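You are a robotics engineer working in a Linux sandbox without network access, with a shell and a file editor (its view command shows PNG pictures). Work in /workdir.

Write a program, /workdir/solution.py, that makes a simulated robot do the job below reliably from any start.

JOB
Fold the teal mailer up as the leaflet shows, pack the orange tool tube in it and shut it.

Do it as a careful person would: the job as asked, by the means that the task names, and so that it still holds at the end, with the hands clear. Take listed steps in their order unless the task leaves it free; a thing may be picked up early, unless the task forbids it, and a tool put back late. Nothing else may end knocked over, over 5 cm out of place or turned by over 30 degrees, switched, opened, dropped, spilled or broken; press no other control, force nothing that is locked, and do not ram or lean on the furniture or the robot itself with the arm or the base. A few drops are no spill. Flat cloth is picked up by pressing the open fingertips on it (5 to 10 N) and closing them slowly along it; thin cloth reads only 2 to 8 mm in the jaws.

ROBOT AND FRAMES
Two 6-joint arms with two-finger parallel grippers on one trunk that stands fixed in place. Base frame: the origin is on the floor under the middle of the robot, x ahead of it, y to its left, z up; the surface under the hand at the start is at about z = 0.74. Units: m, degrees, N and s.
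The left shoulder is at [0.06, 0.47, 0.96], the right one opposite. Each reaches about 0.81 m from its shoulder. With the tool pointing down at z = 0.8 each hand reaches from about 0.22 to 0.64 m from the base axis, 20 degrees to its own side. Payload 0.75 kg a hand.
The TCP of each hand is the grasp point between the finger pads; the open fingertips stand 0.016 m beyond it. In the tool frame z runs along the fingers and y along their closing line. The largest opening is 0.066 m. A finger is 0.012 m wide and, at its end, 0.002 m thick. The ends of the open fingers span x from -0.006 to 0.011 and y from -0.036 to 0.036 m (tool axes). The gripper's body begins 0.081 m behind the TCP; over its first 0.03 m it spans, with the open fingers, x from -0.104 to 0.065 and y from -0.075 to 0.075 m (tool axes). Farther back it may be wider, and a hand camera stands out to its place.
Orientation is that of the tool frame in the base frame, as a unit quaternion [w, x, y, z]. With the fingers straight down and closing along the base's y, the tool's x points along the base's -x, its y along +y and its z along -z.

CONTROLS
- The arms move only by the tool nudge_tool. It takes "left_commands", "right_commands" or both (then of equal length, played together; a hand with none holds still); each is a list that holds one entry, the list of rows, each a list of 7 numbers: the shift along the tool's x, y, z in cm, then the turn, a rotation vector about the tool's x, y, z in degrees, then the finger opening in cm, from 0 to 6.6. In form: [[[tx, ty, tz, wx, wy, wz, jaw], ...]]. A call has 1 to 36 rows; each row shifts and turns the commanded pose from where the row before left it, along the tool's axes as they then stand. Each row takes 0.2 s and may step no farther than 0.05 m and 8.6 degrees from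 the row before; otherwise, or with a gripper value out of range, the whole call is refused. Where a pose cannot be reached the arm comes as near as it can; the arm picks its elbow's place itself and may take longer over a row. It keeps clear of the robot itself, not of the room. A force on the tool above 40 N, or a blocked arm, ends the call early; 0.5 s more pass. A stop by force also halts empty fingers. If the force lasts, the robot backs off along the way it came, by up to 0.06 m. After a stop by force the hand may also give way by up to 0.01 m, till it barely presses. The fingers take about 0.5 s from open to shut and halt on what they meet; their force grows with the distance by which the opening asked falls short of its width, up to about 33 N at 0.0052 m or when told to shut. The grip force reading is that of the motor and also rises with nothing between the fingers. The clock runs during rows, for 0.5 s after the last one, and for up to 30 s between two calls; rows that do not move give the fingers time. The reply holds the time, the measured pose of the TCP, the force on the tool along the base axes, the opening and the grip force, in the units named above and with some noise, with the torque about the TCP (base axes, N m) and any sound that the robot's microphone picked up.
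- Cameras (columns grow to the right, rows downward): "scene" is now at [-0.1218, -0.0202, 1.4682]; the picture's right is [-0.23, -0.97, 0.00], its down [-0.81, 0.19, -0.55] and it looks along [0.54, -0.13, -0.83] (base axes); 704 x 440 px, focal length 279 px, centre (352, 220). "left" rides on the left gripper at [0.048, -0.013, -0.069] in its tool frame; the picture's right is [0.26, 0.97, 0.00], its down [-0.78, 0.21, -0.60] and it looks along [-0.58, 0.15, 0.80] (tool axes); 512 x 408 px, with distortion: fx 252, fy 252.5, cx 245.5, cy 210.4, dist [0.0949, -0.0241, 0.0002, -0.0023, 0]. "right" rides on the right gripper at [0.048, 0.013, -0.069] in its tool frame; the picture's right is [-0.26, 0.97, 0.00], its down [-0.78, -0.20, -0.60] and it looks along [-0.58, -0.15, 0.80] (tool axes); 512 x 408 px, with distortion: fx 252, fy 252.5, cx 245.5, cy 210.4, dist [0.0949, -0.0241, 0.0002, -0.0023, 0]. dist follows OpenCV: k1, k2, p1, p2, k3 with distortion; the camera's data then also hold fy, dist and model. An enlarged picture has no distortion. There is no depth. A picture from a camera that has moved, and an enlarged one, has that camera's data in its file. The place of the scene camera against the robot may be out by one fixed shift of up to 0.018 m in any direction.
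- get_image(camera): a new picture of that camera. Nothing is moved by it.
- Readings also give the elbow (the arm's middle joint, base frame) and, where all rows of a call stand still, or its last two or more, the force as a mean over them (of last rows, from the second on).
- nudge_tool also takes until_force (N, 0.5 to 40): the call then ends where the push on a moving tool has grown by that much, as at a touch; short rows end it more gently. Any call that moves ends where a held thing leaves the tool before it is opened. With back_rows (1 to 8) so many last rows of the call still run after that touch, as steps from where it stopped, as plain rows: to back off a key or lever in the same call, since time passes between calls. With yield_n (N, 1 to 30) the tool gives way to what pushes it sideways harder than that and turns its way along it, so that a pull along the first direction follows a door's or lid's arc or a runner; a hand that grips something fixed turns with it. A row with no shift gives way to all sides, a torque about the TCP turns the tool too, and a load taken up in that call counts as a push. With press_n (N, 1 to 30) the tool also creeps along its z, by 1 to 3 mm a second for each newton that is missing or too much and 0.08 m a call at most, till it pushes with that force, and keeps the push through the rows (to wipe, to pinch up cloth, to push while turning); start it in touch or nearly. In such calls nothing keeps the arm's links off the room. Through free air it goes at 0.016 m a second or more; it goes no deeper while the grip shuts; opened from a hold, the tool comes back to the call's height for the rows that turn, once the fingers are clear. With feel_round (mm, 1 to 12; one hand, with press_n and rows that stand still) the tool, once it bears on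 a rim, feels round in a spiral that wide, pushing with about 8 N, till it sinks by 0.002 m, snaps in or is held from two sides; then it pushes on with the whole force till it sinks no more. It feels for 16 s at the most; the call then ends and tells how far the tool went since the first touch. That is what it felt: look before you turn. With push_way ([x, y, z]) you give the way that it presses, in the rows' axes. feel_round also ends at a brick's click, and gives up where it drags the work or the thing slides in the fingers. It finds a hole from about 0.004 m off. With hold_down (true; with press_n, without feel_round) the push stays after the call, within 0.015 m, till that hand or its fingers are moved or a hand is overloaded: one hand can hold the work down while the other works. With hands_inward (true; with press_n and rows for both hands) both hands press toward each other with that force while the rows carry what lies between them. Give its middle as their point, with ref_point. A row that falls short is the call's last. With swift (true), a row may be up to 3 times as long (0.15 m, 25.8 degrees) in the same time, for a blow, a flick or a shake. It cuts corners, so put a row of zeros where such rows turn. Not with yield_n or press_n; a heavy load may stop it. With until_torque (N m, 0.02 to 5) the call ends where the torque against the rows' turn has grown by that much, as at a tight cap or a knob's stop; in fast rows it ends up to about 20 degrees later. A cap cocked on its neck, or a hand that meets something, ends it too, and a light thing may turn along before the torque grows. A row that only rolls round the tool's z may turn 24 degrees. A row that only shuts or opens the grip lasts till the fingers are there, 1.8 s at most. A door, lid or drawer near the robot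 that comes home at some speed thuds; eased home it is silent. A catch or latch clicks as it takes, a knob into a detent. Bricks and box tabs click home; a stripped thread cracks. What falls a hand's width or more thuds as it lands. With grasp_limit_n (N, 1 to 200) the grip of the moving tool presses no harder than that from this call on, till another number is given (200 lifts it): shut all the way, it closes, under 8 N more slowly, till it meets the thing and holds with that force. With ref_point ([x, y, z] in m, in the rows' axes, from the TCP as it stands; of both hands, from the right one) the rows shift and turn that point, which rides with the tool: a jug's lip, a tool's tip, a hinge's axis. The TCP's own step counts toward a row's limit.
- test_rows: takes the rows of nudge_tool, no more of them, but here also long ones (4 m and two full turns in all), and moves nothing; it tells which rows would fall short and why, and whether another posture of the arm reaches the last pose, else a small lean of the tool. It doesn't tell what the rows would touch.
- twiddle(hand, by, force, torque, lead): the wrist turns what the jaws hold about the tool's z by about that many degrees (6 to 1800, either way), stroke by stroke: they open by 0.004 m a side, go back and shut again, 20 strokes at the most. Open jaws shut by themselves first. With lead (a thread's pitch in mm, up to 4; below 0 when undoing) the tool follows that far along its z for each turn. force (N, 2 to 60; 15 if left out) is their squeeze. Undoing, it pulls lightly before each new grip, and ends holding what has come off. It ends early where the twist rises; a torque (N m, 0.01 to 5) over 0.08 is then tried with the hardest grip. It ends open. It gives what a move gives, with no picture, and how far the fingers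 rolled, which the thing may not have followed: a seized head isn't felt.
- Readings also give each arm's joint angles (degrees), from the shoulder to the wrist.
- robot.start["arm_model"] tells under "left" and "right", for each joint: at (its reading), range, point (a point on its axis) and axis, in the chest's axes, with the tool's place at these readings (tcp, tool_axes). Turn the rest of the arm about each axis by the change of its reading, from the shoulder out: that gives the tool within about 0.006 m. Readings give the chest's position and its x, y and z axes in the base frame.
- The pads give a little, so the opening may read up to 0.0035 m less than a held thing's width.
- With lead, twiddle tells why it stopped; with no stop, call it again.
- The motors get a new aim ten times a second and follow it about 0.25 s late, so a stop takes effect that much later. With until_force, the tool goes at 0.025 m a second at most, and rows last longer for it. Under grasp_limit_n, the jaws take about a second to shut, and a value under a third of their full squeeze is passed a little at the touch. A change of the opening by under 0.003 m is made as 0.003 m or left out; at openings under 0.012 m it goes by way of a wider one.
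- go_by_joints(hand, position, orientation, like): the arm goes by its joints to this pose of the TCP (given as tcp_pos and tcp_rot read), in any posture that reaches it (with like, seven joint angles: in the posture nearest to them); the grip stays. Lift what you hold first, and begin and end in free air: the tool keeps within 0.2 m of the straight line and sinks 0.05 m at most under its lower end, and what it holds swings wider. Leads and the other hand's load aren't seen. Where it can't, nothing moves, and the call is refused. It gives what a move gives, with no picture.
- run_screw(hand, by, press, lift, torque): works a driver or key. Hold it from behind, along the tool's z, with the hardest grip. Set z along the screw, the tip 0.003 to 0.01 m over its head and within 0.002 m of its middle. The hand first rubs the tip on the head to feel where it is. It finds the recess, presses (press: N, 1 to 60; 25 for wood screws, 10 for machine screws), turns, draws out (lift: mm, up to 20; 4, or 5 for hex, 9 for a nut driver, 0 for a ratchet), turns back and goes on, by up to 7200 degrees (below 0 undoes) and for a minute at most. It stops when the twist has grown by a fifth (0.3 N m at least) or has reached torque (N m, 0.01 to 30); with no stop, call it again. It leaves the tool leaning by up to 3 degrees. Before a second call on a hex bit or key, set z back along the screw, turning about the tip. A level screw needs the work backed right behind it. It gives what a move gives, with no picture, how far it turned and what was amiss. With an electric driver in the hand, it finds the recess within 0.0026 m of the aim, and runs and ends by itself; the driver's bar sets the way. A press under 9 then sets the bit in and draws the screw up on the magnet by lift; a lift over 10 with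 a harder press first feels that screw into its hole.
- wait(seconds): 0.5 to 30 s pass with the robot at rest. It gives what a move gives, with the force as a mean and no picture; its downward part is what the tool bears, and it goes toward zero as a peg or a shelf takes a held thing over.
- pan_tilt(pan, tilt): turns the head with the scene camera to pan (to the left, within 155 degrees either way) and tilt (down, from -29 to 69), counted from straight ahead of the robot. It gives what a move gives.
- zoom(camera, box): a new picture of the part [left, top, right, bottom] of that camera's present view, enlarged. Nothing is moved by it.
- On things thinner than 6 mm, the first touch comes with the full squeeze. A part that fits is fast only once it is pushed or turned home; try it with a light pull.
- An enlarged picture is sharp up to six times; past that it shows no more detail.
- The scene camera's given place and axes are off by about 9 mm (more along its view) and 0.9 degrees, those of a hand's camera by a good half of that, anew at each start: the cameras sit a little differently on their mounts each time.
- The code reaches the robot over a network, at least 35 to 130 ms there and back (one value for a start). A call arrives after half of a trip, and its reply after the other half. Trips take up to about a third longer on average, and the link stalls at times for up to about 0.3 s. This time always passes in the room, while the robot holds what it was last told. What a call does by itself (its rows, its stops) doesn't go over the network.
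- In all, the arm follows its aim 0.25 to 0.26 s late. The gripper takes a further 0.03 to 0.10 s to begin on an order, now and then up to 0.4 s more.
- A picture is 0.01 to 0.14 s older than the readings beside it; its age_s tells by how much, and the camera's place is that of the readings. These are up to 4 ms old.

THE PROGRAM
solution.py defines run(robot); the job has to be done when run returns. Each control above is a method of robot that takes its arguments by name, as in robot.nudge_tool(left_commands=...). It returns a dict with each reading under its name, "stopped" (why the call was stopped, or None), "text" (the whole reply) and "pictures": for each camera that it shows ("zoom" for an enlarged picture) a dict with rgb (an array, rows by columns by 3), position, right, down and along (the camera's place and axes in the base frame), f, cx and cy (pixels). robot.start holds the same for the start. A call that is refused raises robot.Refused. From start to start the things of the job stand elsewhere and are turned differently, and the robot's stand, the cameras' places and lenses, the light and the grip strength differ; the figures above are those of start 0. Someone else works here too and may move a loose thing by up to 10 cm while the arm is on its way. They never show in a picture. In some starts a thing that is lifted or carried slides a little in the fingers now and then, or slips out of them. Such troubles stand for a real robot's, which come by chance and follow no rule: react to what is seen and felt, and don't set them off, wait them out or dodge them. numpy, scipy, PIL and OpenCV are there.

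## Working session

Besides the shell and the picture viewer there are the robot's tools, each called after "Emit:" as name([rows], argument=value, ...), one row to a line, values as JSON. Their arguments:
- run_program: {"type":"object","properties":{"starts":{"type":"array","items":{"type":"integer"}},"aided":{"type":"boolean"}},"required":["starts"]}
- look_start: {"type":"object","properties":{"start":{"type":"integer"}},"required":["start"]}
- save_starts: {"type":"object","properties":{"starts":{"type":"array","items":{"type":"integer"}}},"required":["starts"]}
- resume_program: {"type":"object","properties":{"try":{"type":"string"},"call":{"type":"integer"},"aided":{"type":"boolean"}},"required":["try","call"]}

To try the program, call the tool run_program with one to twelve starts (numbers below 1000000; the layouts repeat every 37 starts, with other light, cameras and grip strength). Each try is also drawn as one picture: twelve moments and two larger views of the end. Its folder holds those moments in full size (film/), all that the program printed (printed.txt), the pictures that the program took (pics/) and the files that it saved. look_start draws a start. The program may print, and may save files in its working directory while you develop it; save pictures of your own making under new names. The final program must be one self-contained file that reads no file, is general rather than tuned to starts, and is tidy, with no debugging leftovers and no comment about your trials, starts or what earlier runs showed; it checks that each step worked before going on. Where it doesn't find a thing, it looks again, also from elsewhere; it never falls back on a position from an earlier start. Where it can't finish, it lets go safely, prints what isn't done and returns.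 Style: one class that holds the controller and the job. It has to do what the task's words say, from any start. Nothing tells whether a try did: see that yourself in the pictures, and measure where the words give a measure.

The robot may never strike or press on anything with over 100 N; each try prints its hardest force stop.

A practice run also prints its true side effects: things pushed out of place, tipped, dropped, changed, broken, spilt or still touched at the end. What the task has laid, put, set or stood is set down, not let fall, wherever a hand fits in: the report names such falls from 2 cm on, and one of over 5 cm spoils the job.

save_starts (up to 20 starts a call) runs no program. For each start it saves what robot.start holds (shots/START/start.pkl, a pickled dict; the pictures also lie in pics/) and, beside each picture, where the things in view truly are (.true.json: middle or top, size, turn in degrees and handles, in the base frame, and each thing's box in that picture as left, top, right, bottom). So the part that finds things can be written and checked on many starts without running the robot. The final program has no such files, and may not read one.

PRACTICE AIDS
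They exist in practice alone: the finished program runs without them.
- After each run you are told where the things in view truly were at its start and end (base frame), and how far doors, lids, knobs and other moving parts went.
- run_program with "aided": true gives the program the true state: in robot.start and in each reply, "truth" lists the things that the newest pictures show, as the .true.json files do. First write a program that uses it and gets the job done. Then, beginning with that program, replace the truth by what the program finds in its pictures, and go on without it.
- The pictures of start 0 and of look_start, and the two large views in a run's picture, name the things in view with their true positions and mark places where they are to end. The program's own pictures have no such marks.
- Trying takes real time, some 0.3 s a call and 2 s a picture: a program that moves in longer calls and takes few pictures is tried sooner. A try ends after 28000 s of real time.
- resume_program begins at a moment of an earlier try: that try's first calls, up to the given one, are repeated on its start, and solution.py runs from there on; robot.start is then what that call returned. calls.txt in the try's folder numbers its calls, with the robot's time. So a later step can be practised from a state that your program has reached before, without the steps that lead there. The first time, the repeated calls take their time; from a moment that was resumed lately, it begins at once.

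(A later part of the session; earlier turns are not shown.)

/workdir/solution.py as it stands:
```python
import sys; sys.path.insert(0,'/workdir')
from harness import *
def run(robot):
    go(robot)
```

View /workdir/runs/068_start15/film.png

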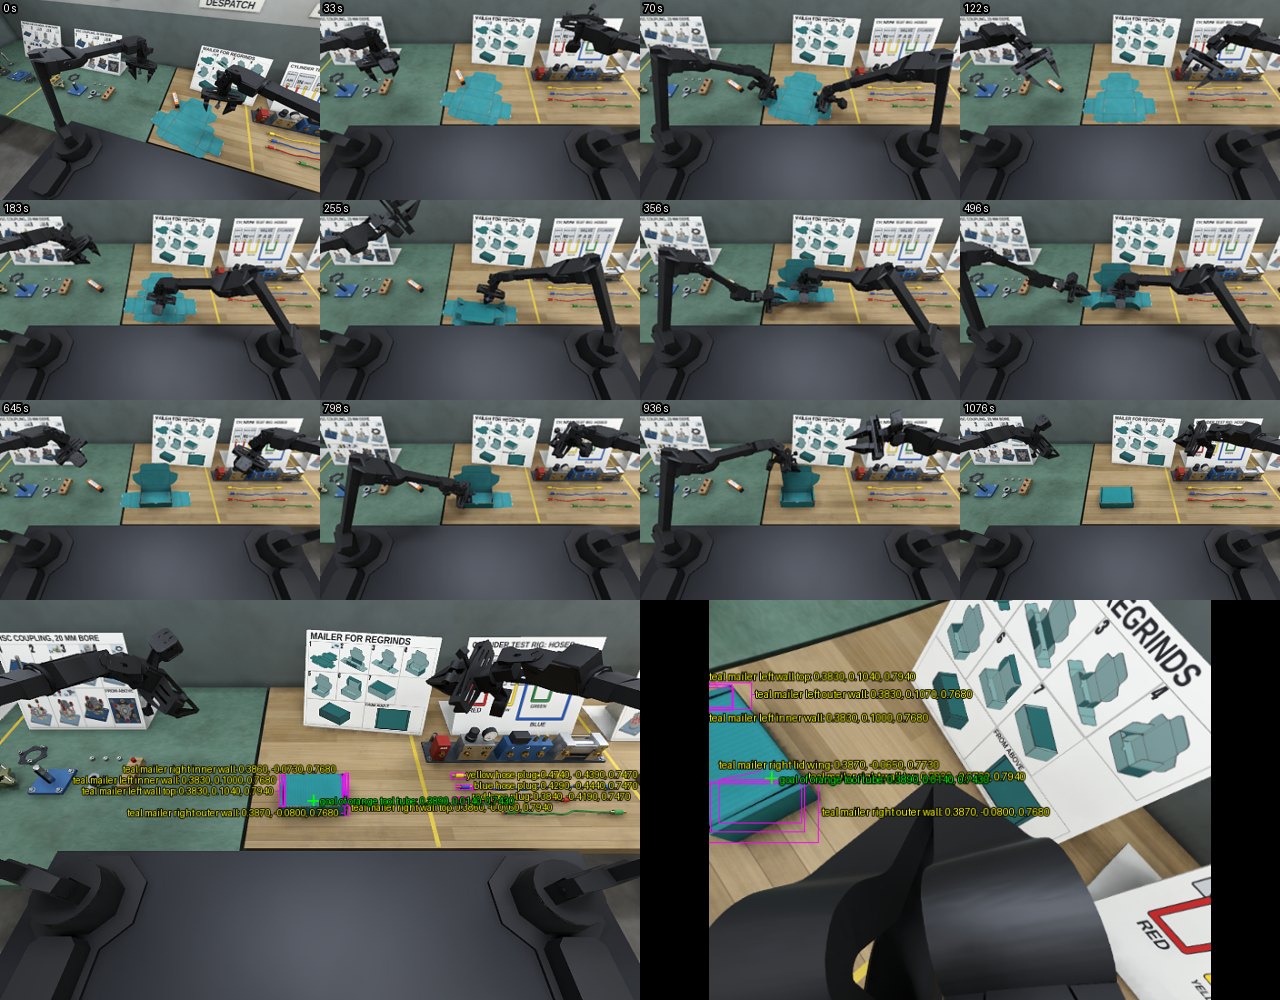

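```bash
cd /workdir && cat see.py
```

```text
import cv2
from scipy.ndimage import map_coordinates
from scipy.optimize import least_squares
from ctl import *


def blank():
    """The panels of the flat mailer (mm; u toward the lid, v to the left): parent, crease point and axis, outline."""
    def both(half):
        return half + [(u, -v) for u, v in half[::-1]]

    panels = {'floor': (None, (0, 0), (0, 0), both([(-56.5, 93.5), (56.5, 93.5)])),
              'front wall': ('floor', (-56.5, 0), (0, 1), both([(-110.5, 90.5), (-56.5, 90.5)])),
              'back wall': ('floor', (56.5, 0), (0, -1), both([(56.5, 90.5), (109.7, 90.5)])),
              'lid': ('back wall', (109.7, 0), (0, -1), both([(109.7, 82.5), (219, 82.5)])),
              'tuck': ('lid', (219, 0), (0, -1), both([(219, 77.7), (247, 77.7), (256, 75.5), (264.8, 67.2), (267.5, 56)]))}
    ear = [(60.3, 90.5), (60.3, 141), (63, 143.8), (92.2, 143.8), (106.4, 119), (108.3, 90.5)]
    for hand, side in SIDE.items():
        for name, parent, outline in (
                ('front ear', 'front wall', [(-u, v) for u, v in ear]), ('back ear', 'back wall', ear),
                ('outer', 'floor', [(-58.5, 93.5), (58.5, 93.5), (58.5, 147), (-58.5, 147)]),
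                ('top', hand + ' outer', [(-54.5, 147), (54.5, 147), (54.5, 154), (-54.5, 154)]),
                ('inner', hand + ' top', [(-54, 154), (54, 154), (51, 206.4), (-51, 206.4)]),
                ('wing', 'lid', [(113, 82.5), (120.4, 98.5), (127.6, 106.3), (143.5, 118.2), (160.5, 127), (198.3, 127),
                                 (214.2, 82.5)])):
            panels[f'{hand} {name}'] = parent, (0, side * outline[0][1]), (side, 0), [(u, side * v) for u, v in outline]
    return panels


def slabs():
    """Each panel as a 3 mm slab: its bounding planes, which of them are cut edges, and points along its rims."""
    planes, cut, rims = np.zeros((len(PANELS), 12, 4)), np.zeros((len(PANELS), 12), bool), []
    planes[:] = 0, 0, 1, 1.5
    planes[:, 0, 2] = -1
    for i, (name, (_, _, _, outline)) in enumerate(PANELS.items()):
        corners = np.c_[outline, np.zeros(len(outline))]
        creases = [(np.r_[at, 0], np.r_[axis, 0]) for other, (parent, at, axis, _) in PANELS.items()
                   if parent and name in (other, parent)]
        for k, (a, b) in enumerate(zip(corners, np.roll(corners, 1, 0)), 2):
            length = np.linalg.norm(b - a)
            along = (b - a) / length
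            out = np.cross(along, Z) * np.sign(np.cross(along, Z) @ (a - corners.mean(0)))
            planes[i, k] = *out, out @ a
            cut[i, k] = all(np.abs(np.cross([a - at, b - at], axis)).max() > 0.1 for at, axis in creases)
            for s in np.linspace(3, length - 3, int(length / 4.5)):
                point = a + s * along
                u, v = np.abs(point[:2])
                notch, tab = name == 'front wall' and v < 13, v > 206 and 17 < u < 43
                rims += [[i, *(point + z * Z), *along] for z in (-1.5, 1.5) if not (notch or tab)]
    return planes, cut, np.array(rims)


PANELS = blank()
FLAT = dict.fromkeys(PANELS, 0.)
PLANES, CUT, RIMS = slabs()


def folded(angles):
    """Rotation and shift of each panel from the flat blank, and its crease's axis and point, in the mailer's frame."""
    frames = {None: (np.eye(3), np.zeros(3), None, None)}
    for name, (parent, at, axis, _) in PANELS.items():
        R, t = frames[parent][:2]
        at, axis = np.r_[at, 0.], np.r_[axis, 0.]
        fold = turn(axis, angles[name])
        frames[name] = R @ fold, t + R @ (at - fold @ at), R @ axis, t + R @ at
    R, t, axes, points = (np.array([frames[name][k] for name in PANELS]) for k in range(4))
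    return R, t + 1.5 * Z, axes, points + 1.5 * Z


def carried_by(name):
    return {name} | carried_by(PANELS[name][0]) if name else set()


CHAIN = np.array([[crease in carried_by(name) for crease in PANELS] for name in PANELS])


def camera_pose(picture):
    u, _, v = np.linalg.svd(np.c_[picture['right'], picture['down'], picture['along']])
    return np.array(picture['position']), u @ v


def project(picture, points):
    """Pixels of points given in the camera's axes."""
    depth = np.maximum(points[..., 2], 1e-6)
    x, y = points[..., 0] / depth, points[..., 1] / depth
    if 'dist' in picture:
        k1, k2, p1, p2, k3 = picture['dist']
        r = np.minimum(x * x + y * y, 2.2)
        gain = 1 + r * (k1 + r * (k2 + r * k3))
        x, y = x * gain + 2 * p1 * x * y + p2 * (r + 2 * x * x), y * gain + p1 * (r + 2 * y * y) + 2 * p2 * x * y
    return np.stack([picture['cx'] + picture['f'] * x, picture['cy'] + picture.get('fy', picture['f']) * y], -1) - 0.5


def sample(image, pixels, beyond=0):
    return map_coordinates(image, [pixels[..., 1], pixels[..., 0]], order=1, cval=beyond)


def colours(picture):
    """Add maps of the teal tint's strength, of what is teal, and of the grey things (arms, deck) that hide it."""
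    rgb = cv2.GaussianBlur(picture['rgb'].astype('f4'), (0, 0), 0.6)
    high, low = rgb.max(2), rgb.min(2)
    red, green, blue = cv2.split(rgb)
    tint = np.maximum(green - red - np.maximum(green - blue, 0) * np.clip((high - 55) / 30, 0, 1), 0)      # deep shade is short of blue
    grey = cv2.morphologyEx(((high - low < 0.2 * high + 5) & (high < 150)).astype('u1'), cv2.MORPH_OPEN, np.ones((5, 5)))
    return dict(picture, tint=tint, teal=np.clip((tint / (high + 10) - 0.2) / 0.15, 0, 1), grey=grey.astype('f4'))


def cast(frames, eye, rays):
    """How far along each ray (in ray lengths) the card is met first, and whether that is on a teal face."""
    R, t = frames[:2]
    room = (PLANES[..., 3] - np.einsum('pkj,pij,pi->pk', PLANES[..., :3], R, eye - t)).astype('f4')[..., None]
    rate = np.einsum('pkj,pij->pki', PLANES[..., :3], R).astype('f4') @ rays.T.astype('f4') + np.float32(1e-9)
    reach = room / rate
    entry = np.where(rate < 0, reach, 0)
    first = entry.max(1)
    first[(first >= np.where(rate > 0, reach, 9).min(1)) | (first <= 0)] = 9
    panel, index = first.argmin(0), np.arange(len(rays))
    depth = first[panel, index]
    return depth, (depth < 9) & ~CUT[panel, entry[panel, :, index].argmax(1)]


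def borders(picture, eye, view, frames):
    """The points of the card's rims at which teal is seen to end: panel, place, pixel, and the way out of the teal."""
    panel = RIMS[:, 0].astype(int)
    R = frames[0][panel]
    points, along = np.einsum('nij,nj->ni', R, RIMS[:, 1:4]) + frames[1][panel], np.einsum('nij,nj->ni', R, RIMS[:, 4:])
    rays = points - eye
    across = np.cross(rays, along)
    across *= ((rays @ view[:, 2]) / picture['f'] / (np.linalg.norm(across, axis=1) + 1e-9))[:, None]
    pixels = project(picture, rays @ view)
    keep = np.flatnonzero((rays @ view[:, 2] > 30) & (pixels > 4).all(1) & (pixels < np.array(picture['rgb'].shape[1::-1]) - 5).all(1))
    (near, teal), (other_near, other) = (cast(frames, eye, rays[keep] + k * across[keep]) for k in (-0.3, 0.3))
    edge = (teal != other) & (np.minimum(near, other_near) > 1 - 4 / np.linalg.norm(rays[keep], axis=1))
    keep, across = keep[edge], across[keep[edge]] * np.where(teal[edge], 1, -1)[:, None]
    wide = cast(frames, eye, rays[keep] - 2.5 * across)[1] & ~cast(frames, eye, rays[keep] + 2.5 * across)[1]
    keep, across = keep[wide], across[wide]
    tangent = project(picture, (rays[keep] + along[keep]) @ view) - pixels[keep]
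    out = tangent[:, ::-1] * [1, -1] / np.linalg.norm(tangent, axis=1)[:, None]
    out *= np.sign(((project(picture, (rays[keep] + across) @ view) - pixels[keep]) * out).sum(1))[:, None]
    return panel[keep], points[keep], pixels[keep], out


def offsets(picture, pixels, out, span):
    """How far out from each pixel the teal does end, whether such an end was found, and whether the place is hidden."""
    steps = np.arange(-span - 3, span + 3.1, 0.5)
    line = pixels[:, None] + out[:, None] * steps[:, None]
    teal, tint, index = sample(picture['teal'], line, np.nan), sample(picture['tint'], line), np.arange(len(pixels))
    drop = np.nan_to_num(teal[:, 3:-9] - teal[:, 9:-3])
    best = (drop * np.exp(-0.5 * (steps[6:-6] / span) ** 2)).argmax(1)
    window = tint[index[:, None], best[:, None] + np.arange(13)]
    level = window[:, :2].mean(1) + 1e-3
    window = np.minimum.accumulate(np.minimum(window / level[:, None], 1), axis=1)
    offset = steps[best] - 0.25 + 0.5 * window.sum(1)
    hidden = sample(picture['grey'], pixels + out * (offset[:, None] + 4)) > 0.3
    found = (drop[index, best] > 0.6) & ~hidden
    return offset, found, hidden | (sample(picture['grey'], pixels - 3 * out) > 0.3)


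def fit(picture, camera, pose, angles, doubt, spans=(14, 9, 6, 4, 3, 3)):
    """Fit the mailer's pose and crease angles to a picture; doubt is how far each may be off (mm, degrees).

    Gives the pose, the angles, per panel the counts of border points met and missed, and the fit's covariance."""
    (origin, axes), angles, moved = pose, dict(angles), np.zeros(len(doubt))
    for span in spans:
        eye, view, frames = 1000 * (camera[0] - origin) @ axes, axes.T @ camera[1], folded(angles)
        panel, points, pixels, out = borders(picture, eye, view, frames)
        offset, found, hidden = offsets(picture, pixels, out, span)
        slope = np.stack([((project(picture, (points + 0.1 * a - eye) @ view) - pixels) * out).sum(1) * 10 for a in np.eye(3)], 1)
        swing = np.einsum('npi,ni->np', np.cross(frames[2], points[:, None] - frames[3]), slope) * CHAIN[panel]
        J = np.c_[slope, np.radians(np.c_[np.cross(points, slope), swing])]
        step = np.zeros(len(doubt))
        for _ in range(4):
            weight = 0.5 * found / (1 + ((offset - J @ step) / max(0.6, span / 4)) ** 2)
            stiffness = J.T @ (J * weight[:, None]) + np.diag(doubt ** -2.)
            step = np.linalg.solve(stiffness, J.T @ (weight * offset) - moved / doubt ** 2)
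        moved += step
        origin, axes = origin + axes @ step[:3] / 1000, axes @ turn(step[3:6], 1)
        angles = {name: angles[name] + change for name, change in zip(PANELS, step[6:])}
    met = found & (np.abs(offset - J @ step) < 1.5)
    counts = [dict(zip(PANELS, np.bincount(panel, kind, len(PANELS)))) for kind in (met, ~met & ~hidden)]
    return (origin, axes), angles, *counts, np.linalg.inv(stiffness)


def corners(angles):
    """The corners of each panel in the mailer's frame."""
    R, t = folded(angles)[:2]
    return [np.array(outline) @ R[i, :, :2].T + t[i] for i, (*_, outline) in enumerate(PANELS.values())]


def block(low, high):
    return np.array([[x, y, z] for x in (low[0], high[0]) for y in (low[1], high[1]) for z in (low[2], high[2])])


def heading_of(axes):
    return np.degrees(np.arctan2(axes[1, 0], axes[0, 0]))


CELL = 0.003
GRID = np.dstack(np.broadcast_arrays(np.arange(0, 0.85, CELL)[:, None], np.arange(-0.55, 0.6, CELL), TABLE))


def from_above(picture, camera, image, beyond=0):
    """A map of the picture, laid out on the grid of the table top."""
    return sample(image.astype('f4'), project(picture, (GRID - camera[0]) @ camera[1]), beyond)


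def cover(votes, camera, near, solids, headings):
    """The pose on the table at which convex solids, each given with the index of its map, cover the most votes.

    Also gives the mean of the first map under its solids."""
    best = -np.inf, None, 0
    for heading in headings:
        axes = turn(Z, heading)
        rays = [(kind, near + points @ axes.T / 1000 - camera[0]) for kind, points in solids]
        shadows = [(kind, (camera[0] + r * (TABLE - camera[0][2]) / r[:, 2:] - near)[:, 1::-1] / CELL)
                   for kind, r in sorted(rays, key=lambda solid: -np.linalg.norm(solid[1].mean(0)))]
        half = int(max(np.abs(shadow).max() for _, shadow in shadows)) + 2
        shape = np.zeros((2 * half + 1, 2 * half + 1), 'u1')
        for kind, shadow in shadows:
            cv2.fillConvexPoly(shape, cv2.convexHull((16 * (shadow + half)).astype('i4')), kind + 1, shift=4)
        scores = np.array([cv2.filter2D(vote, -1, (shape == kind + 1).astype('f4'), borderType=cv2.BORDER_CONSTANT)
                           for kind, vote in enumerate(votes)])
        cell = np.unravel_index(scores.sum(0).argmax(), GRID.shape[:2])
        if scores.sum(0)[cell] > best[0]:
            best = scores.sum(0)[cell], (GRID[cell], axes), scores[0][cell] / (shape == 1).sum()
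    return best[1:]


def search(picture, camera, near, angles, headings):
    """The pose at which the mailer's outline best covers what is teal, and how well it does."""
    vote = from_above(picture, camera, 2 * picture['teal'] - 1 + picture['grey'])
    for _ in range(1 + (max(angles.values()) > 30)):      # what stands up looks different from place to place
        pose, score = cover([vote], camera, near, [(0, points) for points in corners(angles)], headings)
        near = pose[0]
    return pose, score


def lid_angle(picture, camera, pose):
    """The angle of a lid that is sunk into the box's outline, from where its evenly lit top ends."""
    arc = np.arange(44, 88, 2)
    points = np.array([[111 * along(a) + [56.5, v, 54.7] for v in range(-60, 61, 5)] for a in arc])
    pixels = project(picture, (pose[0] + points @ pose[1].T / 1000 - camera[0]) @ camera[1])
    light = np.log(5 + np.median(sample(picture['rgb'][..., 1].astype('f4'), pixels), axis=1))
    steps = np.flatnonzero(np.abs(light[2:] - light[:-2]) > 0.12)
    if not len(steps):
        return 91
    end = arc[steps[0] + 2]
    return end if np.ptp(steps) < 4 and end > 62 else min(end, 50)      # a tuck flap that is in the box shows no lower edge


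def warmth(picture):
    red, green, blue = cv2.split(picture['rgb'].astype('f4'))
    return (2 * red - green - blue) / (red + 10)


def search_tube(picture, camera, near, headings, lifted, wood):
    """The pose at which the tube's body best covers what is more orange than the wood, its label white and its cap black."""
    hue, strength, light = cv2.split(cv2.cvtColor(picture['rgb'].astype('f4') / 255, cv2.COLOR_RGB2HSV))
    warm = from_above(picture, camera, np.maximum(warmth(picture) * (np.abs(hue - 26) < 13) * (light > 0.3), wood + 0.05), wood)
    orange = np.clip((cv2.morphologyEx(warm, cv2.MORPH_TOPHAT, np.ones((19, 19))) - 0.05) / 0.08, 0, 1)
    white, black = (from_above(picture, camera, image) for image in ((strength < 0.25) & (light > 0.35), light < 0.3))
    solids = block((-65, -13, 0), (52, 13, 26)), block((-40, -12, 26), (32, 12, 27)), block((52, -13, 0), (65, 13, 27))
    return cover([orange - 0.2 * white, 0.25 * np.maximum(white, orange), 0.7 * black], camera, near,
                 [(kind, solid + lifted * Z) for kind, solid in enumerate(solids)], headings)


def doubts(pose, angle=1e-3, loose=(), wide=15):
    return np.r_[pose, [wide if name in loose else angle if name != 'floor' else 1e-3 for name in PANELS]]


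def share(result):
    """Of the border points of a fit that are not hidden, the share that were met."""
    met, missed = (sum(count.values()) for count in result[2:4])
    return met / (met + missed + 10)


def merit(result):
    return sum(result[2].values()) - 0.7 * sum(result[3].values())


# Places (mm above the table) and leans from which the left hand's camera looks at the flat blank.
WIDE_VIEWS = [((380, 70, 200), (40, 45, 5)), ((360, 200, 160), (120, 25, -125)), ((290, 90, 180), (145, 55, 130))]
CLOSE_VIEWS = [((340, 240, 120), (55, 40, -135)), ((320, 220, 200), (115, 50, 55)), ((340, 100, 200), (30, 50, 25))]
FLIPPED_VIEWS = [((370, 240, 140), (45, 50, -130)), ((380, 190, 110), (125, 55, -80)), ((300, 260, 200), (100, 55, 100))]
# How far an arm's joint readings, its foot and its camera's mount may be off; then the same for the scene camera.
ARM_DOUBT = np.r_[np.radians([0.5, 1, 1, 2, 2, 3]), np.tile([0.005] * 3 + [0.009] * 3, 2)]
SCENE_DOUBT = np.array([0.015] * 3 + [0.016] * 3)


class Eyes(Ctl):
    # ---------------------------------------------------------------- seeing

    def picture(self, points=None):
        """A new picture of the scene camera, enlarged round these points, and where that camera truly is."""
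        if points is None:
            picture = self.wide = self.robot.get_image(camera='scene')['pictures']['scene']
        else:
            place, view = self.true_camera('scene', self.wide, None, self.fault['scene'])
            pixels, size = project(self.wide, (points - place) @ view), np.array(self.wide['rgb'].shape[1::-1])
            half = size * np.clip(((np.ptp(pixels, axis=0) + 18) / size).max(), 1 / 6, 1) / 2
            middle = np.clip((pixels.min(0) + pixels.max(0)) / 2, half, size - half)
            picture = self.robot.zoom(camera='scene', box=[float(a) for a in (*(middle - half), *(middle + half))])['pictures']['zoom']
        return colours(picture), self.true_camera('scene', picture, None, self.fault['scene'])

    def true_camera(self, name, picture, q, fault):
        place, view = camera_pose(picture)
        tilt = Rotation.from_rotvec(fault[-3:]).as_matrix()
        if name == 'scene':
            return place + fault[:3], tilt @ view
        (p, R), (true_p, true_R) = forward(name, q)[:2], self.true_tcp(name, q, fault)
        return true_p + true_R @ ((place - p) @ R + fault[12:15]), true_R @ tilt @ R.T @ view

    def extent(self, pose=None):
        origin, axes = pose or (self.origin, self.axes)
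        return origin + np.vstack(corners(self.angles)) @ axes.T / 1000

    def find_blank(self, headings):
        """Search the whole bench for the flat mailer, turning the head if need be."""
        for pan in (0, 25, -25):
            if pan != self.pan:
                self.pan, self.reply = pan, self.robot.pan_tilt(pan=pan, tilt=55)
            (self.origin, self.axes), score = search(*self.picture(), self.origin, FLAT, headings)
            if score > 0.4:
                return
        raise RuntimeError('the mailer is not to be seen')

    def sight(self, name):
        """Take a picture of the flat blank and keep it for finding out how the robot's readings err."""
        if name == 'scene':
            picture, q = self.picture(self.extent())[0], None
        else:
            picture, q = colours(self.robot.get_image(camera=name)['pictures'][name]), self.joints(name)
        self.sights.append(dict(name=name, picture=picture, q=q, place=len(self.places) - 1, merit=0))
        self.match(self.sights[-1], anew=True)

    def match(self, sight, anew=False):
        """Fit the blank in a kept picture; keep the best fit as its pose in that camera's axes, with its weight."""
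        picture = sight['picture']
        camera = self.true_camera(sight['name'], picture, sight['q'], self.fault[sight['name']])
        poses = [(self.origin, self.axes)]
        if anew:
            poses.append(search(picture, camera, self.origin, FLAT, heading_of(self.axes) + np.arange(-10, 11, 4))[0])
        for pose in poses:
            result = fit(picture, camera, pose, FLAT, doubts([30, 30, 30, 5, 5, 5]), (24, 16, 12, 8, 5, 3, 3, 3)[0 if anew else 3:])
            if share(result) > 0.65 and merit(result) > max(50, sight['merit']):
                (origin, axes), lever = result[0], np.eye(6)
                lever[:3, 3:] = np.radians(np.cross(np.eye(3), 1000 * (origin - camera[0]) @ axes).T)
                spread = result[4][:6, :6] + lever @ np.diag([0.3] * 3 + [0.05] * 3) ** 2 @ lever.T * (sight['name'] != 'scene')
                sight.update(merit=merit(result), pose=((origin - camera[0]) @ camera[1], camera[1].T @ axes),
                             weight=np.linalg.inv(np.linalg.cholesky(spread)))

    def adjust(self):
        """Find the errors of both arms and all cameras, and the blank's places, that best explain all sights."""
        doubt = np.r_[ARM_DOUBT, ARM_DOUBT, SCENE_DOUBT]
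        good = [sight for sight in self.sights if sight['merit']]

        def split(x):
            return dict(left=x[:18], right=x[18:36], scene=x[36:42]), x[42:].reshape(-1, 3)

        def errors(x):
            (fault, places), rows = split(x), [x[:42] / doubt]
            for sight in good:
                p, R = self.true_camera(sight['name'], sight['picture'], sight['q'], fault[sight['name']])
                (*place, heading), (shift, tilt) = places[sight['place']], sight['pose']
                axes = turn(Z, heading)
                miss = sight['weight'] @ np.r_[1000 * (p + R @ shift - [*place, TABLE]) @ axes, np.degrees(rotvec(axes.T @ R @ tilt))]
                rows.append(miss / (1 + miss @ miss / 25) ** 0.25)
            return np.concatenate(rows)

        x = np.concatenate([self.fault['left'], self.fault['right'], self.fault['scene'], *self.places])
        x = least_squares(errors, x, x_scale=np.r_[doubt, np.tile([0.01, 0.01, 1], len(self.places))], max_nfev=12, ftol=1e-3).x
        self.fault, places = split(x)
        self.places = list(places)
        self.origin, self.axes = np.array([*places[-1][:2], TABLE]), turn(Z, places[-1][2])
        self.note('adjust', len(good), len(self.sights), errors(x)[42:].std())

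    def calibrate(self, *rounds):
        """Look at the flat blank through every camera, and learn from that how the arms' readings err."""
        for _ in range(3):
            first = len(self.sights)
            self.places.append(np.r_[self.origin[:2], heading_of(self.axes)])
            self.sight('scene')
            for views, near in rounds:
                for place, leaning in views:
                    ways = {h: [self.base(h, np.array(place) / 1000, lean(*leaning), 66)] for h in SIDE}
                    if place == views[0][0]:
                        self.reach(ways, near=near)
                    else:
                        self.move(ways, hold=1)
                    for h in SIDE:
                        self.sight(h)
                self.leave(*SIDE, up=1)
            self.sight('scene')
            before, after = self.sights[first], self.sights[-1]
            if before['merit'] and after['merit'] and np.linalg.norm(before['pose'][0] - after['pose'][0]) < 0.012:
                break
            del self.sights[first:], self.places[-1]
            self.find_blank(range(-90, 91, 5))
        else:
            raise RuntimeError('the blank cannot be measured')
        for _ in range(2):
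            self.adjust()
            for sight in self.sights[first:]:
                self.match(sight)
        self.adjust()

    def measure(self, pose, angles, creases, loose):
        """Fit the mailer in a new picture from this pose and these angles, and from each guess at the named creases."""
        view, doubt = self.picture(self.extent(pose)), doubts([8, 8, 0.3, 0.2, 0.2, 2.5], 3, loose)
        best = fit(*view, pose, angles, doubt)
        for crease in creases:
            pose, angles = best[:2]
            best = max(best, *(fit(*view, pose, {**angles, **guess}, doubt, (12, 7, 4, 3))
                               for guess in self.guesses(crease)), key=merit)
        best = fit(*view, *best[:2], doubts([4, 4, 0.3, 0.2, 0.2, 1], 2), (4, 3, 3))
        self.seen(best)
        return *best, view

    def look(self, *creases):
        """Measure where the mailer is and how it is folded; the named creases may stand at any angle."""
        loose = {name for crease in creases for name in self.guesses(crease)[0]}
        best = self.measure((self.origin, self.axes), self.angles, creases, loose)
        if share(best) < (0.75 if creases else 0.6):
            view, headings = self.picture(), heading_of(self.axes) + np.arange(-45, 46, 5)
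            shapes = [self.angles] + [{**self.angles, **self.guesses(crease)[0]} for crease in creases[:1]]
            best = max(best, *(self.measure(search(*view, self.origin, shape, headings)[0], shape, creases, loose)
                               for shape in shapes), key=merit)
            if share(best) < 0.55:
                raise RuntimeError('the mailer is not to be seen')
        (origin, axes), angles, spread = best[0], best[1], dict(zip(PANELS, np.diag(best[4])[6:]))
        self.origin, self.axes = np.array([*origin[:2], TABLE]), turn(Z, heading_of(axes))
        self.angles.update({name: angles[name] for name in PANELS if name in loose or spread[name] < 2})
        for hand in filter(self.rolled, SIDE):
            self.angles.update({hand + ' top': 92, hand + ' inner': 87})
        if 'lid' in loose and angles['lid'] > 48:
            self.angles['lid'] = lid_angle(*best[5], (origin, axes))
            self.note('lid', self.angles['lid'])

    def rolled(self, hand):
        """A side wall stays upright only when its flap is down inside the ears."""
        return self.angles[hand + ' outer'] > 83

    @staticmethod
    def guesses(crease):
        """Angles from which to fit a crease, the lid with its flap, or the creases of a hand's side; first as folded."""
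        if crease in SIDE:
            return [{crease + ' outer': outer, crease + ' top': bend, crease + ' inner': bend}
                    for outer, bend in [(90, 90), *product(range(0, 73, 18), range(0, 61, 15))]]
        if crease == 'lid':
            return [{'lid': lid, 'tuck': tuck} for lid, tuck in [(91, 89), (80, 96), (70, 102), (0, 0), *product(range(0, 71, 14), (45, 70))]]
        return [{crease: angle} for angle in (84, 96, 108, *range(-48 if 'ear' in crease else 0, 80, 12))]

    def spot_tube(self, near, lifted=0, axes=None):
        """The likeliest pose of the tube (x is toward its cap) about a place and mm above the table, or None.

        In the box, shade can look like the black cap, so there it takes the axes that the tube is known to have."""
        view = self.picture(near + lifted / 1000 * Z + block((-0.12, -0.12, 0), (0.12, 0.12, 0.03)))
        headings = range(0, 360, 12) if axes is None else heading_of(axes) + np.arange(-24, 25, 12)
        (place, axes), _ = search_tube(*view, near, headings, lifted, self.wood)
        pose, score = search_tube(*view, place, heading_of(axes) + np.arange(-8, 9, 2), lifted, self.wood)
        self.note('tube', *1000 * pose[0][:2], heading_of(pose[1]), 100 * score)
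        return pose if score > (0.28 if np.linalg.norm(pose[0] - near) < 0.035 else 0.42) else None

    def find_tube(self):
        """Look for the tube where it was last, then all over the bench."""
        places = [np.array([x, y, TABLE]) for x in (0.5, 0.3) for y in (0.12, 0.4, -0.2)]
        for near in [self.tube[0], *places] if self.tube else places:
            boxed = all(map(self.rolled, SIDE)) and np.linalg.norm(near - self.origin) < 0.04
            pose = self.spot_tube(near, 3, self.tube[1]) if boxed else self.spot_tube(near)
            if pose and np.linalg.norm(pose[0] - near) > 0.05:
                pose = self.spot_tube(pose[0])
            if pose:
                self.tube = pose
                return
        raise RuntimeError('the tube is not to be seen')

    def study_bench(self):
        """Find the gap at the bench's left edge, how near the leaflet's foot comes, and how red the wood looks."""
        picture, camera = self.picture(block((0.28, -0.15, TABLE), (0.74, 0.42, TABLE)))
        high, low = (from_above(picture, camera, image) for image in (picture['rgb'].max(2), picture['rgb'].min(2)))
        x, y = GRID[:, 0, 0], GRID[0, :, 1]
        dark = np.convolve((high < 55)[(x > 0.28) & (x < 0.6)].mean(0), [0.25, 0.5, 0.25], 'same') * (np.abs(y - 0.22) < 0.18)
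        gap = (dark > 0.6 * dark.max()) & (np.abs(y - y[dark.argmax()]) < 0.012)
        self.gap = y[gap].mean() if dark.max() > 0.2 else 0.27
        white = cv2.morphologyEx(((low > 0.8 * high) & (low > 140)).astype('u1'), cv2.MORPH_CLOSE, np.ones((3, 3)))
        white = cv2.morphologyEx(white, cv2.MORPH_OPEN, np.ones((9, 9)))[:, np.abs(y) < 0.1].any(1) & (x > 0.45)
        self.foot = x[white].min() if white.any() else x[-1]
        warm = from_above(picture, camera, warmth(picture))[(x > 0.28) & (x < 0.7)][:, (y > -0.15) & (y < self.gap)]
        self.wood = np.median(warm[warm > 0.3])
        self.note('bench', 1000 * self.gap, 1000 * self.foot, 100 * dark.max(), 100 * self.wood)
```

```bash
cd /workdir && cp solution.py stub.py && python3 build.py && cp final.py solution.py; python3 -m pyflakes solution.py 2>/dev/null | head; grep -n "self.note\|self.seen" solution.py | head
```

```text
1419 lines; longest 142
```

Emit:
run_program(starts=[38,43,46,49])

```text
start 38: the program ran to its end; ended at 958 s after 549 calls; force stops 0; side effects: none; picture: runs/069_start38/film.png
truly, at the start (base frame, m): teal mailer middle [0.359, -0.017, 0.741], turned -93.0 degrees; orange tool tube middle [0.469, 0.235, 0.753], turned -21.0 degrees; teal mailer inside top [0.363, -0.017, 0.743], turned -93.0 degrees; teal mailer right outer wall middle [0.353, -0.136, 0.741], turned to -0.0 degrees (shut 90.0, open 0.0); teal mailer right wall top middle [0.352, -0.166, 0.741], turned to 0.0 degrees (shut 90.0, open 0.0); teal mailer right front ear middle [0.272, -0.127, 0.741], turned to -0.0 degrees (shut 90.0, open 0.0); teal mailer right inner wall middle [0.35, -0.196, 0.741], turned to 0.0 degrees (shut 90.0, open 0.0); teal mailer right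 back ear middle [0.435, -0.135, 0.741], turned to 0.0 degrees (shut 90.0, open 0.0); teal mailer front wall middle [0.277, -0.013, 0.741], turned to 0.0 degrees (shut 90.0, open 0.0); teal mailer left inner wall middle [0.368, 0.162, 0.741], turned to 0.0 degrees (shut 90.0, open 0.0); teal mailer left wall top middle [0.367, 0.133, 0.741], turned to 0.0 degrees (shut 90.0, open 0.0); teal mailer back wall middle [0.442, -0.021, 0.741], turned to -0.0 degrees (shut 90.0, open 0.0); teal mailer left outer wall middle [0.365, 0.103, 0.741], turned to -0.0 degrees (shut 90.0, open 0.0); teal mailer left front ear middle [0.283, 0.102, 0.741], turned to -0.0 degrees (shut 90.0, open 0.0); teal mailer left back ear middle [0.446, 0.094, 0.741], turned to 0.0 degrees (shut 90.0, open 0.0); teal mailer right lid wing middle [0.52, -0.126, 0.741], turned to 0.0 degrees (shut 90.0, open 0.0)
truly, at the end (base frame, m): teal mailer middle [0.385, 0.038, 0.741], turned -87.0 degrees; teal mailer inside top [0.389, 0.038, 0.743], turned -87.0 degrees; teal mailer left wall top middle [0.381, 0.128, 0.794], turned to 93.0 degrees (shut 90.0, open 0.0); teal mailer left back ear middle [0.412, 0.129, 0.766], turned to 89.5 degrees (shut 90.0, open 0.0); yellow hose plug middle [0.374, -0.339, 0.747], turned 0.0 degrees; teal mailer left outer wall middle [0.381, 0.131, 0.768], turned to 89.5 degrees (shut 90.0, open 0.0); teal mailer left inner wall middle [0.381, 0.124, 0.768], turned to 86.2 degrees (shut 90.0, open 0.0); teal mailer left lid wing middle [0.382, 0.117, 0.773], turned to 98.1 degrees (shut 90.0, open 0.0); teal mailer left front ear middle [0.349, 0.126, 0.767], turned to 89.5 degrees (shut 90.0, open 0.0); blue hose plug middle [0.329, -0.344, 0.747], turned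 0.0 degrees; teal mailer right wall top middle [0.39, -0.052, 0.794], turned to 92.8 degrees (shut 90.0, open 0.0); red hose plug middle [0.284, -0.319, 0.747], turned 0.0 degrees; teal mailer right back ear middle [0.421, -0.051, 0.766], turned to 89.5 degrees (shut 90.0, open 0.0); teal mailer right outer wall middle [0.39, -0.056, 0.768], turned to 89.5 degrees (shut 90.0, open 0.0); teal mailer lid middle [0.386, 0.038, 0.792], turned to 91.0 degrees (shut 90.0, open 0.0); teal mailer right inner wall middle [0.389, -0.048, 0.768], turned to 86.4 degrees (shut 90.0, open 0.0)
truly, parts that move: teal mailer right outer wall turns from 90 (shut) to 0 (open) degrees: -0 at the start, -0.1 to 90.5 on the way, 89.5 at the end; teal mailer right wall top turns from 90 (shut) to 0 (open) degrees: 0 at the start, -0.7 to 99.4 on the way, 92.8 at the end; teal mailer right front ear turns from 90 (shut) to 0 (open) degrees: -0 at the start, -55.5 to 172 on the way, 89.5 at the end; teal mailer right inner wall turns from 90 (shut) to 0 (open) degrees: 0 at the start, -0.8 to 112.3 on the way, 86.4 at the end; teal mailer right back ear turns from 90 (shut) to 0 (open) degrees: 0 at the start, -49.3 to 172 on the way, 89.5 at the end; teal mailer front wall turns from 90 (shut) to 0 (open) degrees: 0 at the start, 0 to 155.9 on the way, 89.2 at the end; teal mailer left inner wall turns from 90 (shut) to 0 (open) degrees: 0 at the start, -1.1 to 113.5 on the way, 86.2 at the end; teal mailer left wall top turns from 90 (shut) to 0 (open) degrees: 0 at the start, -0.3 to 98.2 on the way, 93 at the end
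The mailer is folded, packed and shut.

start 43: the program ran to its end; ended at 1027 s after 568 calls; force stops 0; side effects: none; picture: runs/069_start43/film.png
truly, at the start (base frame, m): teal mailer middle [0.254, -0.052, 0.741], turned -104.0 degrees; orange tool tube middle [0.438, 0.139, 0.753], turned -35.0 degrees; teal mailer inside top [0.258, -0.053, 0.743], turned -104.0 degrees; teal mailer left inner wall middle [0.297, 0.122, 0.741], turned to 0.0 degrees (shut 90.0, open 0.0); teal mailer left wall top middle [0.29, 0.094, 0.741], turned to 0.0 degrees (shut 90.0, open 0.0); teal mailer left outer wall middle [0.283, 0.065, 0.741], turned to -0.0 degrees (shut 90.0, open 0.0); teal mailer left back ear middle [0.361, 0.04, 0.741], turned to 0.0 degrees (shut 90.0, open 0.0); teal mailer right back ear middle [0.306, -0.183, 0.741], turned to 0.0 degrees (shut 90.0, open 0.0); teal mailer back wall middle [0.335, -0.072, 0.741], turned to -0.0 degrees (shut 90.0, open 0.0); teal mailer right lid wing middle [0.391, -0.19, 0.741], turned to 0.0 degrees (shut 90.0, open 0.0); teal mailer lid middle [0.414, -0.091, 0.741], turned to -0.0 degrees (shut 90.0, open 0.0); teal mailer right outer wall middle [0.225, -0.168, 0.741], turned to -0.0 degrees (shut 90.0, open 0.0); teal mailer left front ear middle [0.203, 0.079, 0.741], turned to -0.0 degrees (shut 90.0, open 0.0); teal mailer right wall top middle [0.218, -0.197, 0.741], turned to 0.0 degrees (shut 90.0, open 0.0); teal mailer left lid wing middle [0.439, 0.007, 0.741], turned to 0.0 degrees (shut 90.0, open 0.0); teal mailer right inner wall middle [0.211, -0.225, 0.741], turned to 0.0 degrees (shut 90.0, open 0.0)
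truly, at the end (base frame, m): teal mailer middle [0.393, 0.015, 0.741], turned -89.0 degrees; teal mailer inside top [0.397, 0.015, 0.743], turned -89.0 degrees; teal mailer left wall top middle [0.392, 0.105, 0.794], turned to 92.2 degrees (shut 90.0, open 0.0); teal mailer left back ear middle [0.423, 0.105, 0.766], turned to 89.5 degrees (shut 90.0, open 0.0); teal mailer left outer wall middle [0.392, 0.108, 0.768], turned to 89.5 degrees (shut 90.0, open 0.0); teal mailer right wall top middle [0.394, -0.075, 0.794], turned to 93.3 degrees (shut 90.0, open 0.0); teal mailer left inner wall middle [0.392, 0.101, 0.768], turned to 87.0 degrees (shut 90.0, open 0.0); teal mailer left lid wing middle [0.392, 0.094, 0.773], turned to 98.4 degrees (shut 90.0, open 0.0); teal mailer left front ear middle [0.36, 0.105, 0.767], turned to 89.5 degrees (shut 90.0, open 0.0); leaflet middle [0.705, -0.091, 0.873], turned -86.0 degrees; teal mailer right back ear middle [0.426, -0.075, 0.766], turned to 89.5 degrees (shut 90.0, open 0.0); teal mailer right outer wall middle [0.394, -0.079, 0.768], turned to 89.5 degrees (shut 90.0, open 0.0); teal mailer right lid wing middle [0.394, -0.064, 0.773], turned to 98.3 degrees (shut 90.0, open 0.0); teal mailer right inner wall middle [0.394, -0.071, 0.768], turned to 85.9 degrees (shut 90.0, open 0.0); teal mailer right front ear middle [0.362, -0.076, 0.767], turned to 89.5 degrees (shut 90.0, open 0.0); yellow hose plug middle [0.374, -0.439, 0.747], turned 0.0 degrees
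truly, parts that move: teal mailer left inner wall turns from 90 (shut) to 0 (open) degrees: 0 at the start, -1.4 to 116.8 on the way, 87 at the end; teal mailer left wall top turns from 90 (shut) to 0 (open) degrees: 0 at the start, -0.3 to 98.4 on the way, 92.2 at the end; teal mailer left outer wall turns from 90 (shut) to 0 (open) degrees: -0 at the start, -0 to 90.6 on the way, 89.5 at the end; teal mailer left back ear turns from 90 (shut) to 0 (open) degrees: 0 at the start, -30.1 to 172 on the way, 89.5 at the end; teal mailer right back ear turns from 90 (shut) to 0 (open) degrees: 0 at the start, -29.9 to 172 on the way, 89.5 at the end; teal mailer back wall turns from 90 (shut) to 0 (open) degrees: -0 at the start, -0 to 148.6 on the way, 90.9 at the end; teal mailer right lid wing turns from 90 (shut) to 0 (open) degrees: 0 at the start, -2.5 to 172 on the way, 98.3 at the end; teal mailer lid turns from 90 (shut) to 0 (open) degrees: -0 at the start, -3.6 to 91.5 on the way, 91.4 at the end
The mailer is folded, packed and shut.

start 46: the program ran to its end; ended at 258 s after 183 calls; force stops 0; side effects: none; picture: runs/069_start46/film.png
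truly, at the start (base frame, m): teal mailer middle [0.313, 0.0, 0.741], turned -81.0 degrees; orange tool tube middle [0.516, 0.224, 0.753], turned -32.0 degrees; teal mailer inside top [0.317, 0.001, 0.743], turned -81.0 degrees; teal mailer right front ear middle [0.25, -0.126, 0.741], turned to -0.0 degrees (shut 90.0, open 0.0); teal mailer right outer wall middle [0.331, -0.119, 0.741], turned to -0.0 degrees (shut 90.0, open 0.0); teal mailer front wall middle [0.231, -0.013, 0.741], turned to 0.0 degrees (shut 90.0, open 0.0); teal mailer right wall top middle [0.336, -0.148, 0.741], turned to 0.0 degrees (shut 90.0, open 0.0); teal mailer right inner wall middle [0.341, -0.177, 0.741], turned to 0.0 degrees (shut 90.0, open 0.0); teal mailer right back ear middle [0.411, -0.101, 0.741], turned to 0.0 degrees (shut 90.0, open 0.0); teal mailer back wall middle [0.395, 0.013, 0.741], turned to -0.0 degrees (shut 90.0, open 0.0); teal mailer left front ear middle [0.214, 0.101, 0.741], turned to -0.0 degrees (shut 90.0, open 0.0); teal mailer left outer wall middle [0.294, 0.119, 0.741], turned to -0.0 degrees (shut 90.0, open 0.0); teal mailer left back ear middle [0.376, 0.126, 0.741], turned to 0.0 degrees (shut 90.0, open 0.0); teal mailer left lid wing middle [0.461, 0.126, 0.741], turned to 0.0 degrees (shut 90.0, open 0.0); teal mailer right lid wing middle [0.492, -0.074, 0.741], turned to 0.0 degrees (shut 90.0, open 0.0); teal mailer left inner wall middle [0.285, 0.177, 0.741], turned to 0.0 degrees (shut 90.0, open 0.0)
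truly, at the end (base frame, m): teal mailer middle [0.267, 0.007, 0.741], turned -110.0 degrees; orange tool tube middle [0.487, 0.406, 0.753], turned -31.0 degrees; teal mailer inside top [0.271, 0.006, 0.743], turned -110.0 degrees; yellow hose plug middle [0.424, -0.339, 0.747], turned 0.0 degrees; blue hose plug middle [0.379, -0.344, 0.747], turned 0.0 degrees; red hose plug middle [0.334, -0.319, 0.747], turned 0.0 degrees; teal mailer right lid wing middle [0.294, -0.11, 0.85], turned to 0.0 degrees (shut 90.0, open 0.0); teal mailer tuck flap middle [0.333, -0.016, 0.927], turned to 0.0 degrees (shut 90.0, open 0.0); green hose plug middle [0.289, -0.449, 0.747], turned 0.0 degrees; teal mailer right back ear middle [0.287, -0.121, 0.766], turned to -6.2 degrees (shut 90.0, open 0.0); teal mailer lid middle [0.328, -0.015, 0.849], turned to 0.9 degrees (shut 90.0, open 0.0); teal mailer right inner wall middle [0.207, -0.162, 0.742], turned to -0.0 degrees (shut 90.0, open 0.0); teal mailer right wall top middle [0.217, -0.134, 0.742], turned to 0.4 degrees (shut 90.0, open 0.0); teal mailer right outer wall middle [0.227, -0.106, 0.742], turned to 0.1 degrees (shut 90.0, open 0.0); teal mailer back wall middle [0.322, -0.013, 0.768], turned to 85.2 degrees (shut 90.0, open 0.0); hose chart middle [0.707, -0.575, 0.873], turned -90.0 degrees
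truly, parts that move: teal mailer right front ear turns from 90 (shut) to 0 (open) degrees: -0 at the start, -0 to 1 on the way, 1 at the end; teal mailer right outer wall turns from 90 (shut) to 0 (open) degrees: -0 at the start, -0.1 to 1.4 on the way, 0.1 at the end; teal mailer front wall turns from 90 (shut) to 0 (open) degrees: 0 at the start, 0 to 3.7 on the way, 1.1 at the end; teal mailer right wall top turns from 90 (shut) to 0 (open) degrees: 0 at the start, 0 to 0.4 on the way, 0.4 at the end; teal mailer right inner wall turns from 90 (shut) to 0 (open) degrees: 0 at the start, 0 to 0 on the way, -0 at the end; teal mailer right back ear turns from 90 (shut) to 0 (open) degrees: 0 at the start, -20.8 to 0 on the way, -6.2 at the end; teal mailer back wall turns from 90 (shut) to 0 (open) degrees: -0 at the start, -0 to 145.7 on the way, 85.2 at the end; teal mailer left front ear turns from 90 (shut) to 0 (open) degrees: -0 at the start, -0 to 0.2 on the way, 0.2 at the end
While trying to slide the mailer: the right hand finds no hold on the mailer
While trying to slide the mailer: the right hand finds no hold on the mailer
While trying to slide the mailer: the right hand finds no hold on the mailer
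While trying to slide the mailer: the right hand finds no hold on the mailer
While trying to slide the mailer: the right hand finds no hold on the mailer
While trying to slide the mailer: the right hand finds no hold on the mailer
While trying to slide the mailer: the right hand finds no hold on the mailer
While trying to slide the mailer: the right hand finds no hold on the mailer
While trying to slide the mailer: the right hand finds no hold on the mailer
While trying to slide the mailer: the right hand finds no hold on the mailer
While trying to slide the mailer: the right hand finds no hold on the mailer
While trying to slide the mailer: the right hand finds no hold on the mailer
While trying to slide the mailer: the right hand finds no hold on the mailer
While trying to slide the mailer: the right hand finds no hold on the mailer
While trying to slide the mailer: the right hand finds no hold on the mailer
The job is not finished: could not slide the mailer.

start 49: the program ran to its end; ended at 86 s after 55 calls; force stops 0; side effects: none; picture: runs/069_start49/film.png
truly, at the start (base frame, m): teal mailer middle [0.392, -0.112, 0.741], turned -127.0 degrees; orange tool tube middle [0.545, 0.103, 0.753], turned 5.0 degrees; teal mailer inside top [0.395, -0.114, 0.743], turned -127.0 degrees; teal mailer left front ear middle [0.395, 0.029, 0.741], turned to -0.0 degrees (shut 90.0, open 0.0); teal mailer front wall middle [0.326, -0.062, 0.741], turned to 0.0 degrees (shut 90.0, open 0.0); teal mailer right outer wall middle [0.32, -0.208, 0.741], turned to -0.0 degrees (shut 90.0, open 0.0); teal mailer left outer wall middle [0.464, -0.016, 0.741], turned to -0.0 degrees (shut 90.0, open 0.0); teal mailer right back ear middle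 [0.389, -0.253, 0.741], turned to 0.0 degrees (shut 90.0, open 0.0); teal mailer left wall top middle [0.482, 0.008, 0.741], turned to 0.0 degrees (shut 90.0, open 0.0); teal mailer right wall top middle [0.302, -0.232, 0.741], turned to 0.0 degrees (shut 90.0, open 0.0); teal mailer left inner wall middle [0.499, 0.032, 0.741], turned to 0.0 degrees (shut 90.0, open 0.0); teal mailer right inner wall middle [0.285, -0.256, 0.741], turned to 0.0 degrees (shut 90.0, open 0.0); teal mailer back wall middle [0.459, -0.162, 0.741], turned to -0.0 degrees (shut 90.0, open 0.0); teal mailer right front ear middle [0.258, -0.155, 0.741], turned to -0.0 degrees (shut 90.0, open 0.0); teal mailer right lid wing middle [0.464, -0.292, 0.741], turned to 0.0 degrees (shut 90.0, open 0.0); teal mailer lid middle [0.524, -0.21, 0.741], turned to -0.0 degrees (shut 90.0, open 0.0)
truly, at the end (base frame, m): teal mailer middle [0.392, -0.112, 0.741], turned -127.0 degrees; orange tool tube middle [0.545, 0.103, 0.753], turned 5.0 degrees; teal mailer inside top [0.395, -0.114, 0.743], turned -127.0 degrees; pin block middle [0.478, 0.535, 0.752], turned -90.0 degrees; drilled hub middle [0.439, 0.638, 0.754], turned -110.0 degrees; yellow hose plug middle [0.474, -0.489, 0.747], turned 0.0 degrees; blue hose plug middle [0.429, -0.494, 0.747], turned 0.0 degrees; red hose plug middle [0.384, -0.469, 0.747], turned 0.0 degrees; teal mailer right lid wing middle [0.464, -0.292, 0.741], turned to 0.0 degrees (shut 90.0, open 0.0); teal mailer tuck flap middle [0.586, -0.257, 0.741], turned to -0.0 degrees (shut 90.0, open 0.0)
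truly, parts that move: teal mailer left front ear turns from 90 (shut) to 0 (open) degrees: -0 at the start, -0 to -0 on the way, -0 at the end; teal mailer front wall turns from 90 (shut) to 0 (open) degrees: 0 at the start, 0 to 0 on the way, 0 at the end; teal mailer right outer wall turns from 90 (shut) to 0 (open) degrees: -0 at the start, -0 to -0 on the way, -0 at the end; teal mailer left outer wall turns from 90 (shut) to 0 (open) degrees: -0 at the start, -0 to -0 on the way, -0 at the end; teal mailer right back ear turns from 90 (shut) to 0 (open) degrees: 0 at the start, 0 to 0 on the way, 0 at the end; teal mailer left wall top turns from 90 (shut) to 0 (open) degrees: 0 at the start, 0 to 0 on the way, 0 at the end; teal mailer right wall top turns from 90 (shut) to 0 (open) degrees: 0 at the start, 0 to 0 on the way, 0 at the end; teal mailer left inner wall turns from 90 (shut) to 0 (open) degrees: 0 at the start, 0 to 0 on the way, 0 at the end
While trying to put the tube aside: the tube has been moved
While trying to put the tube aside: the tube has been moved
While trying to put the tube aside: the tube has been moved
While trying to put the tube aside: the tube has been moved
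While trying to put the tube aside: the tube has been moved
The job is not finished: could not put the tube aside.
```

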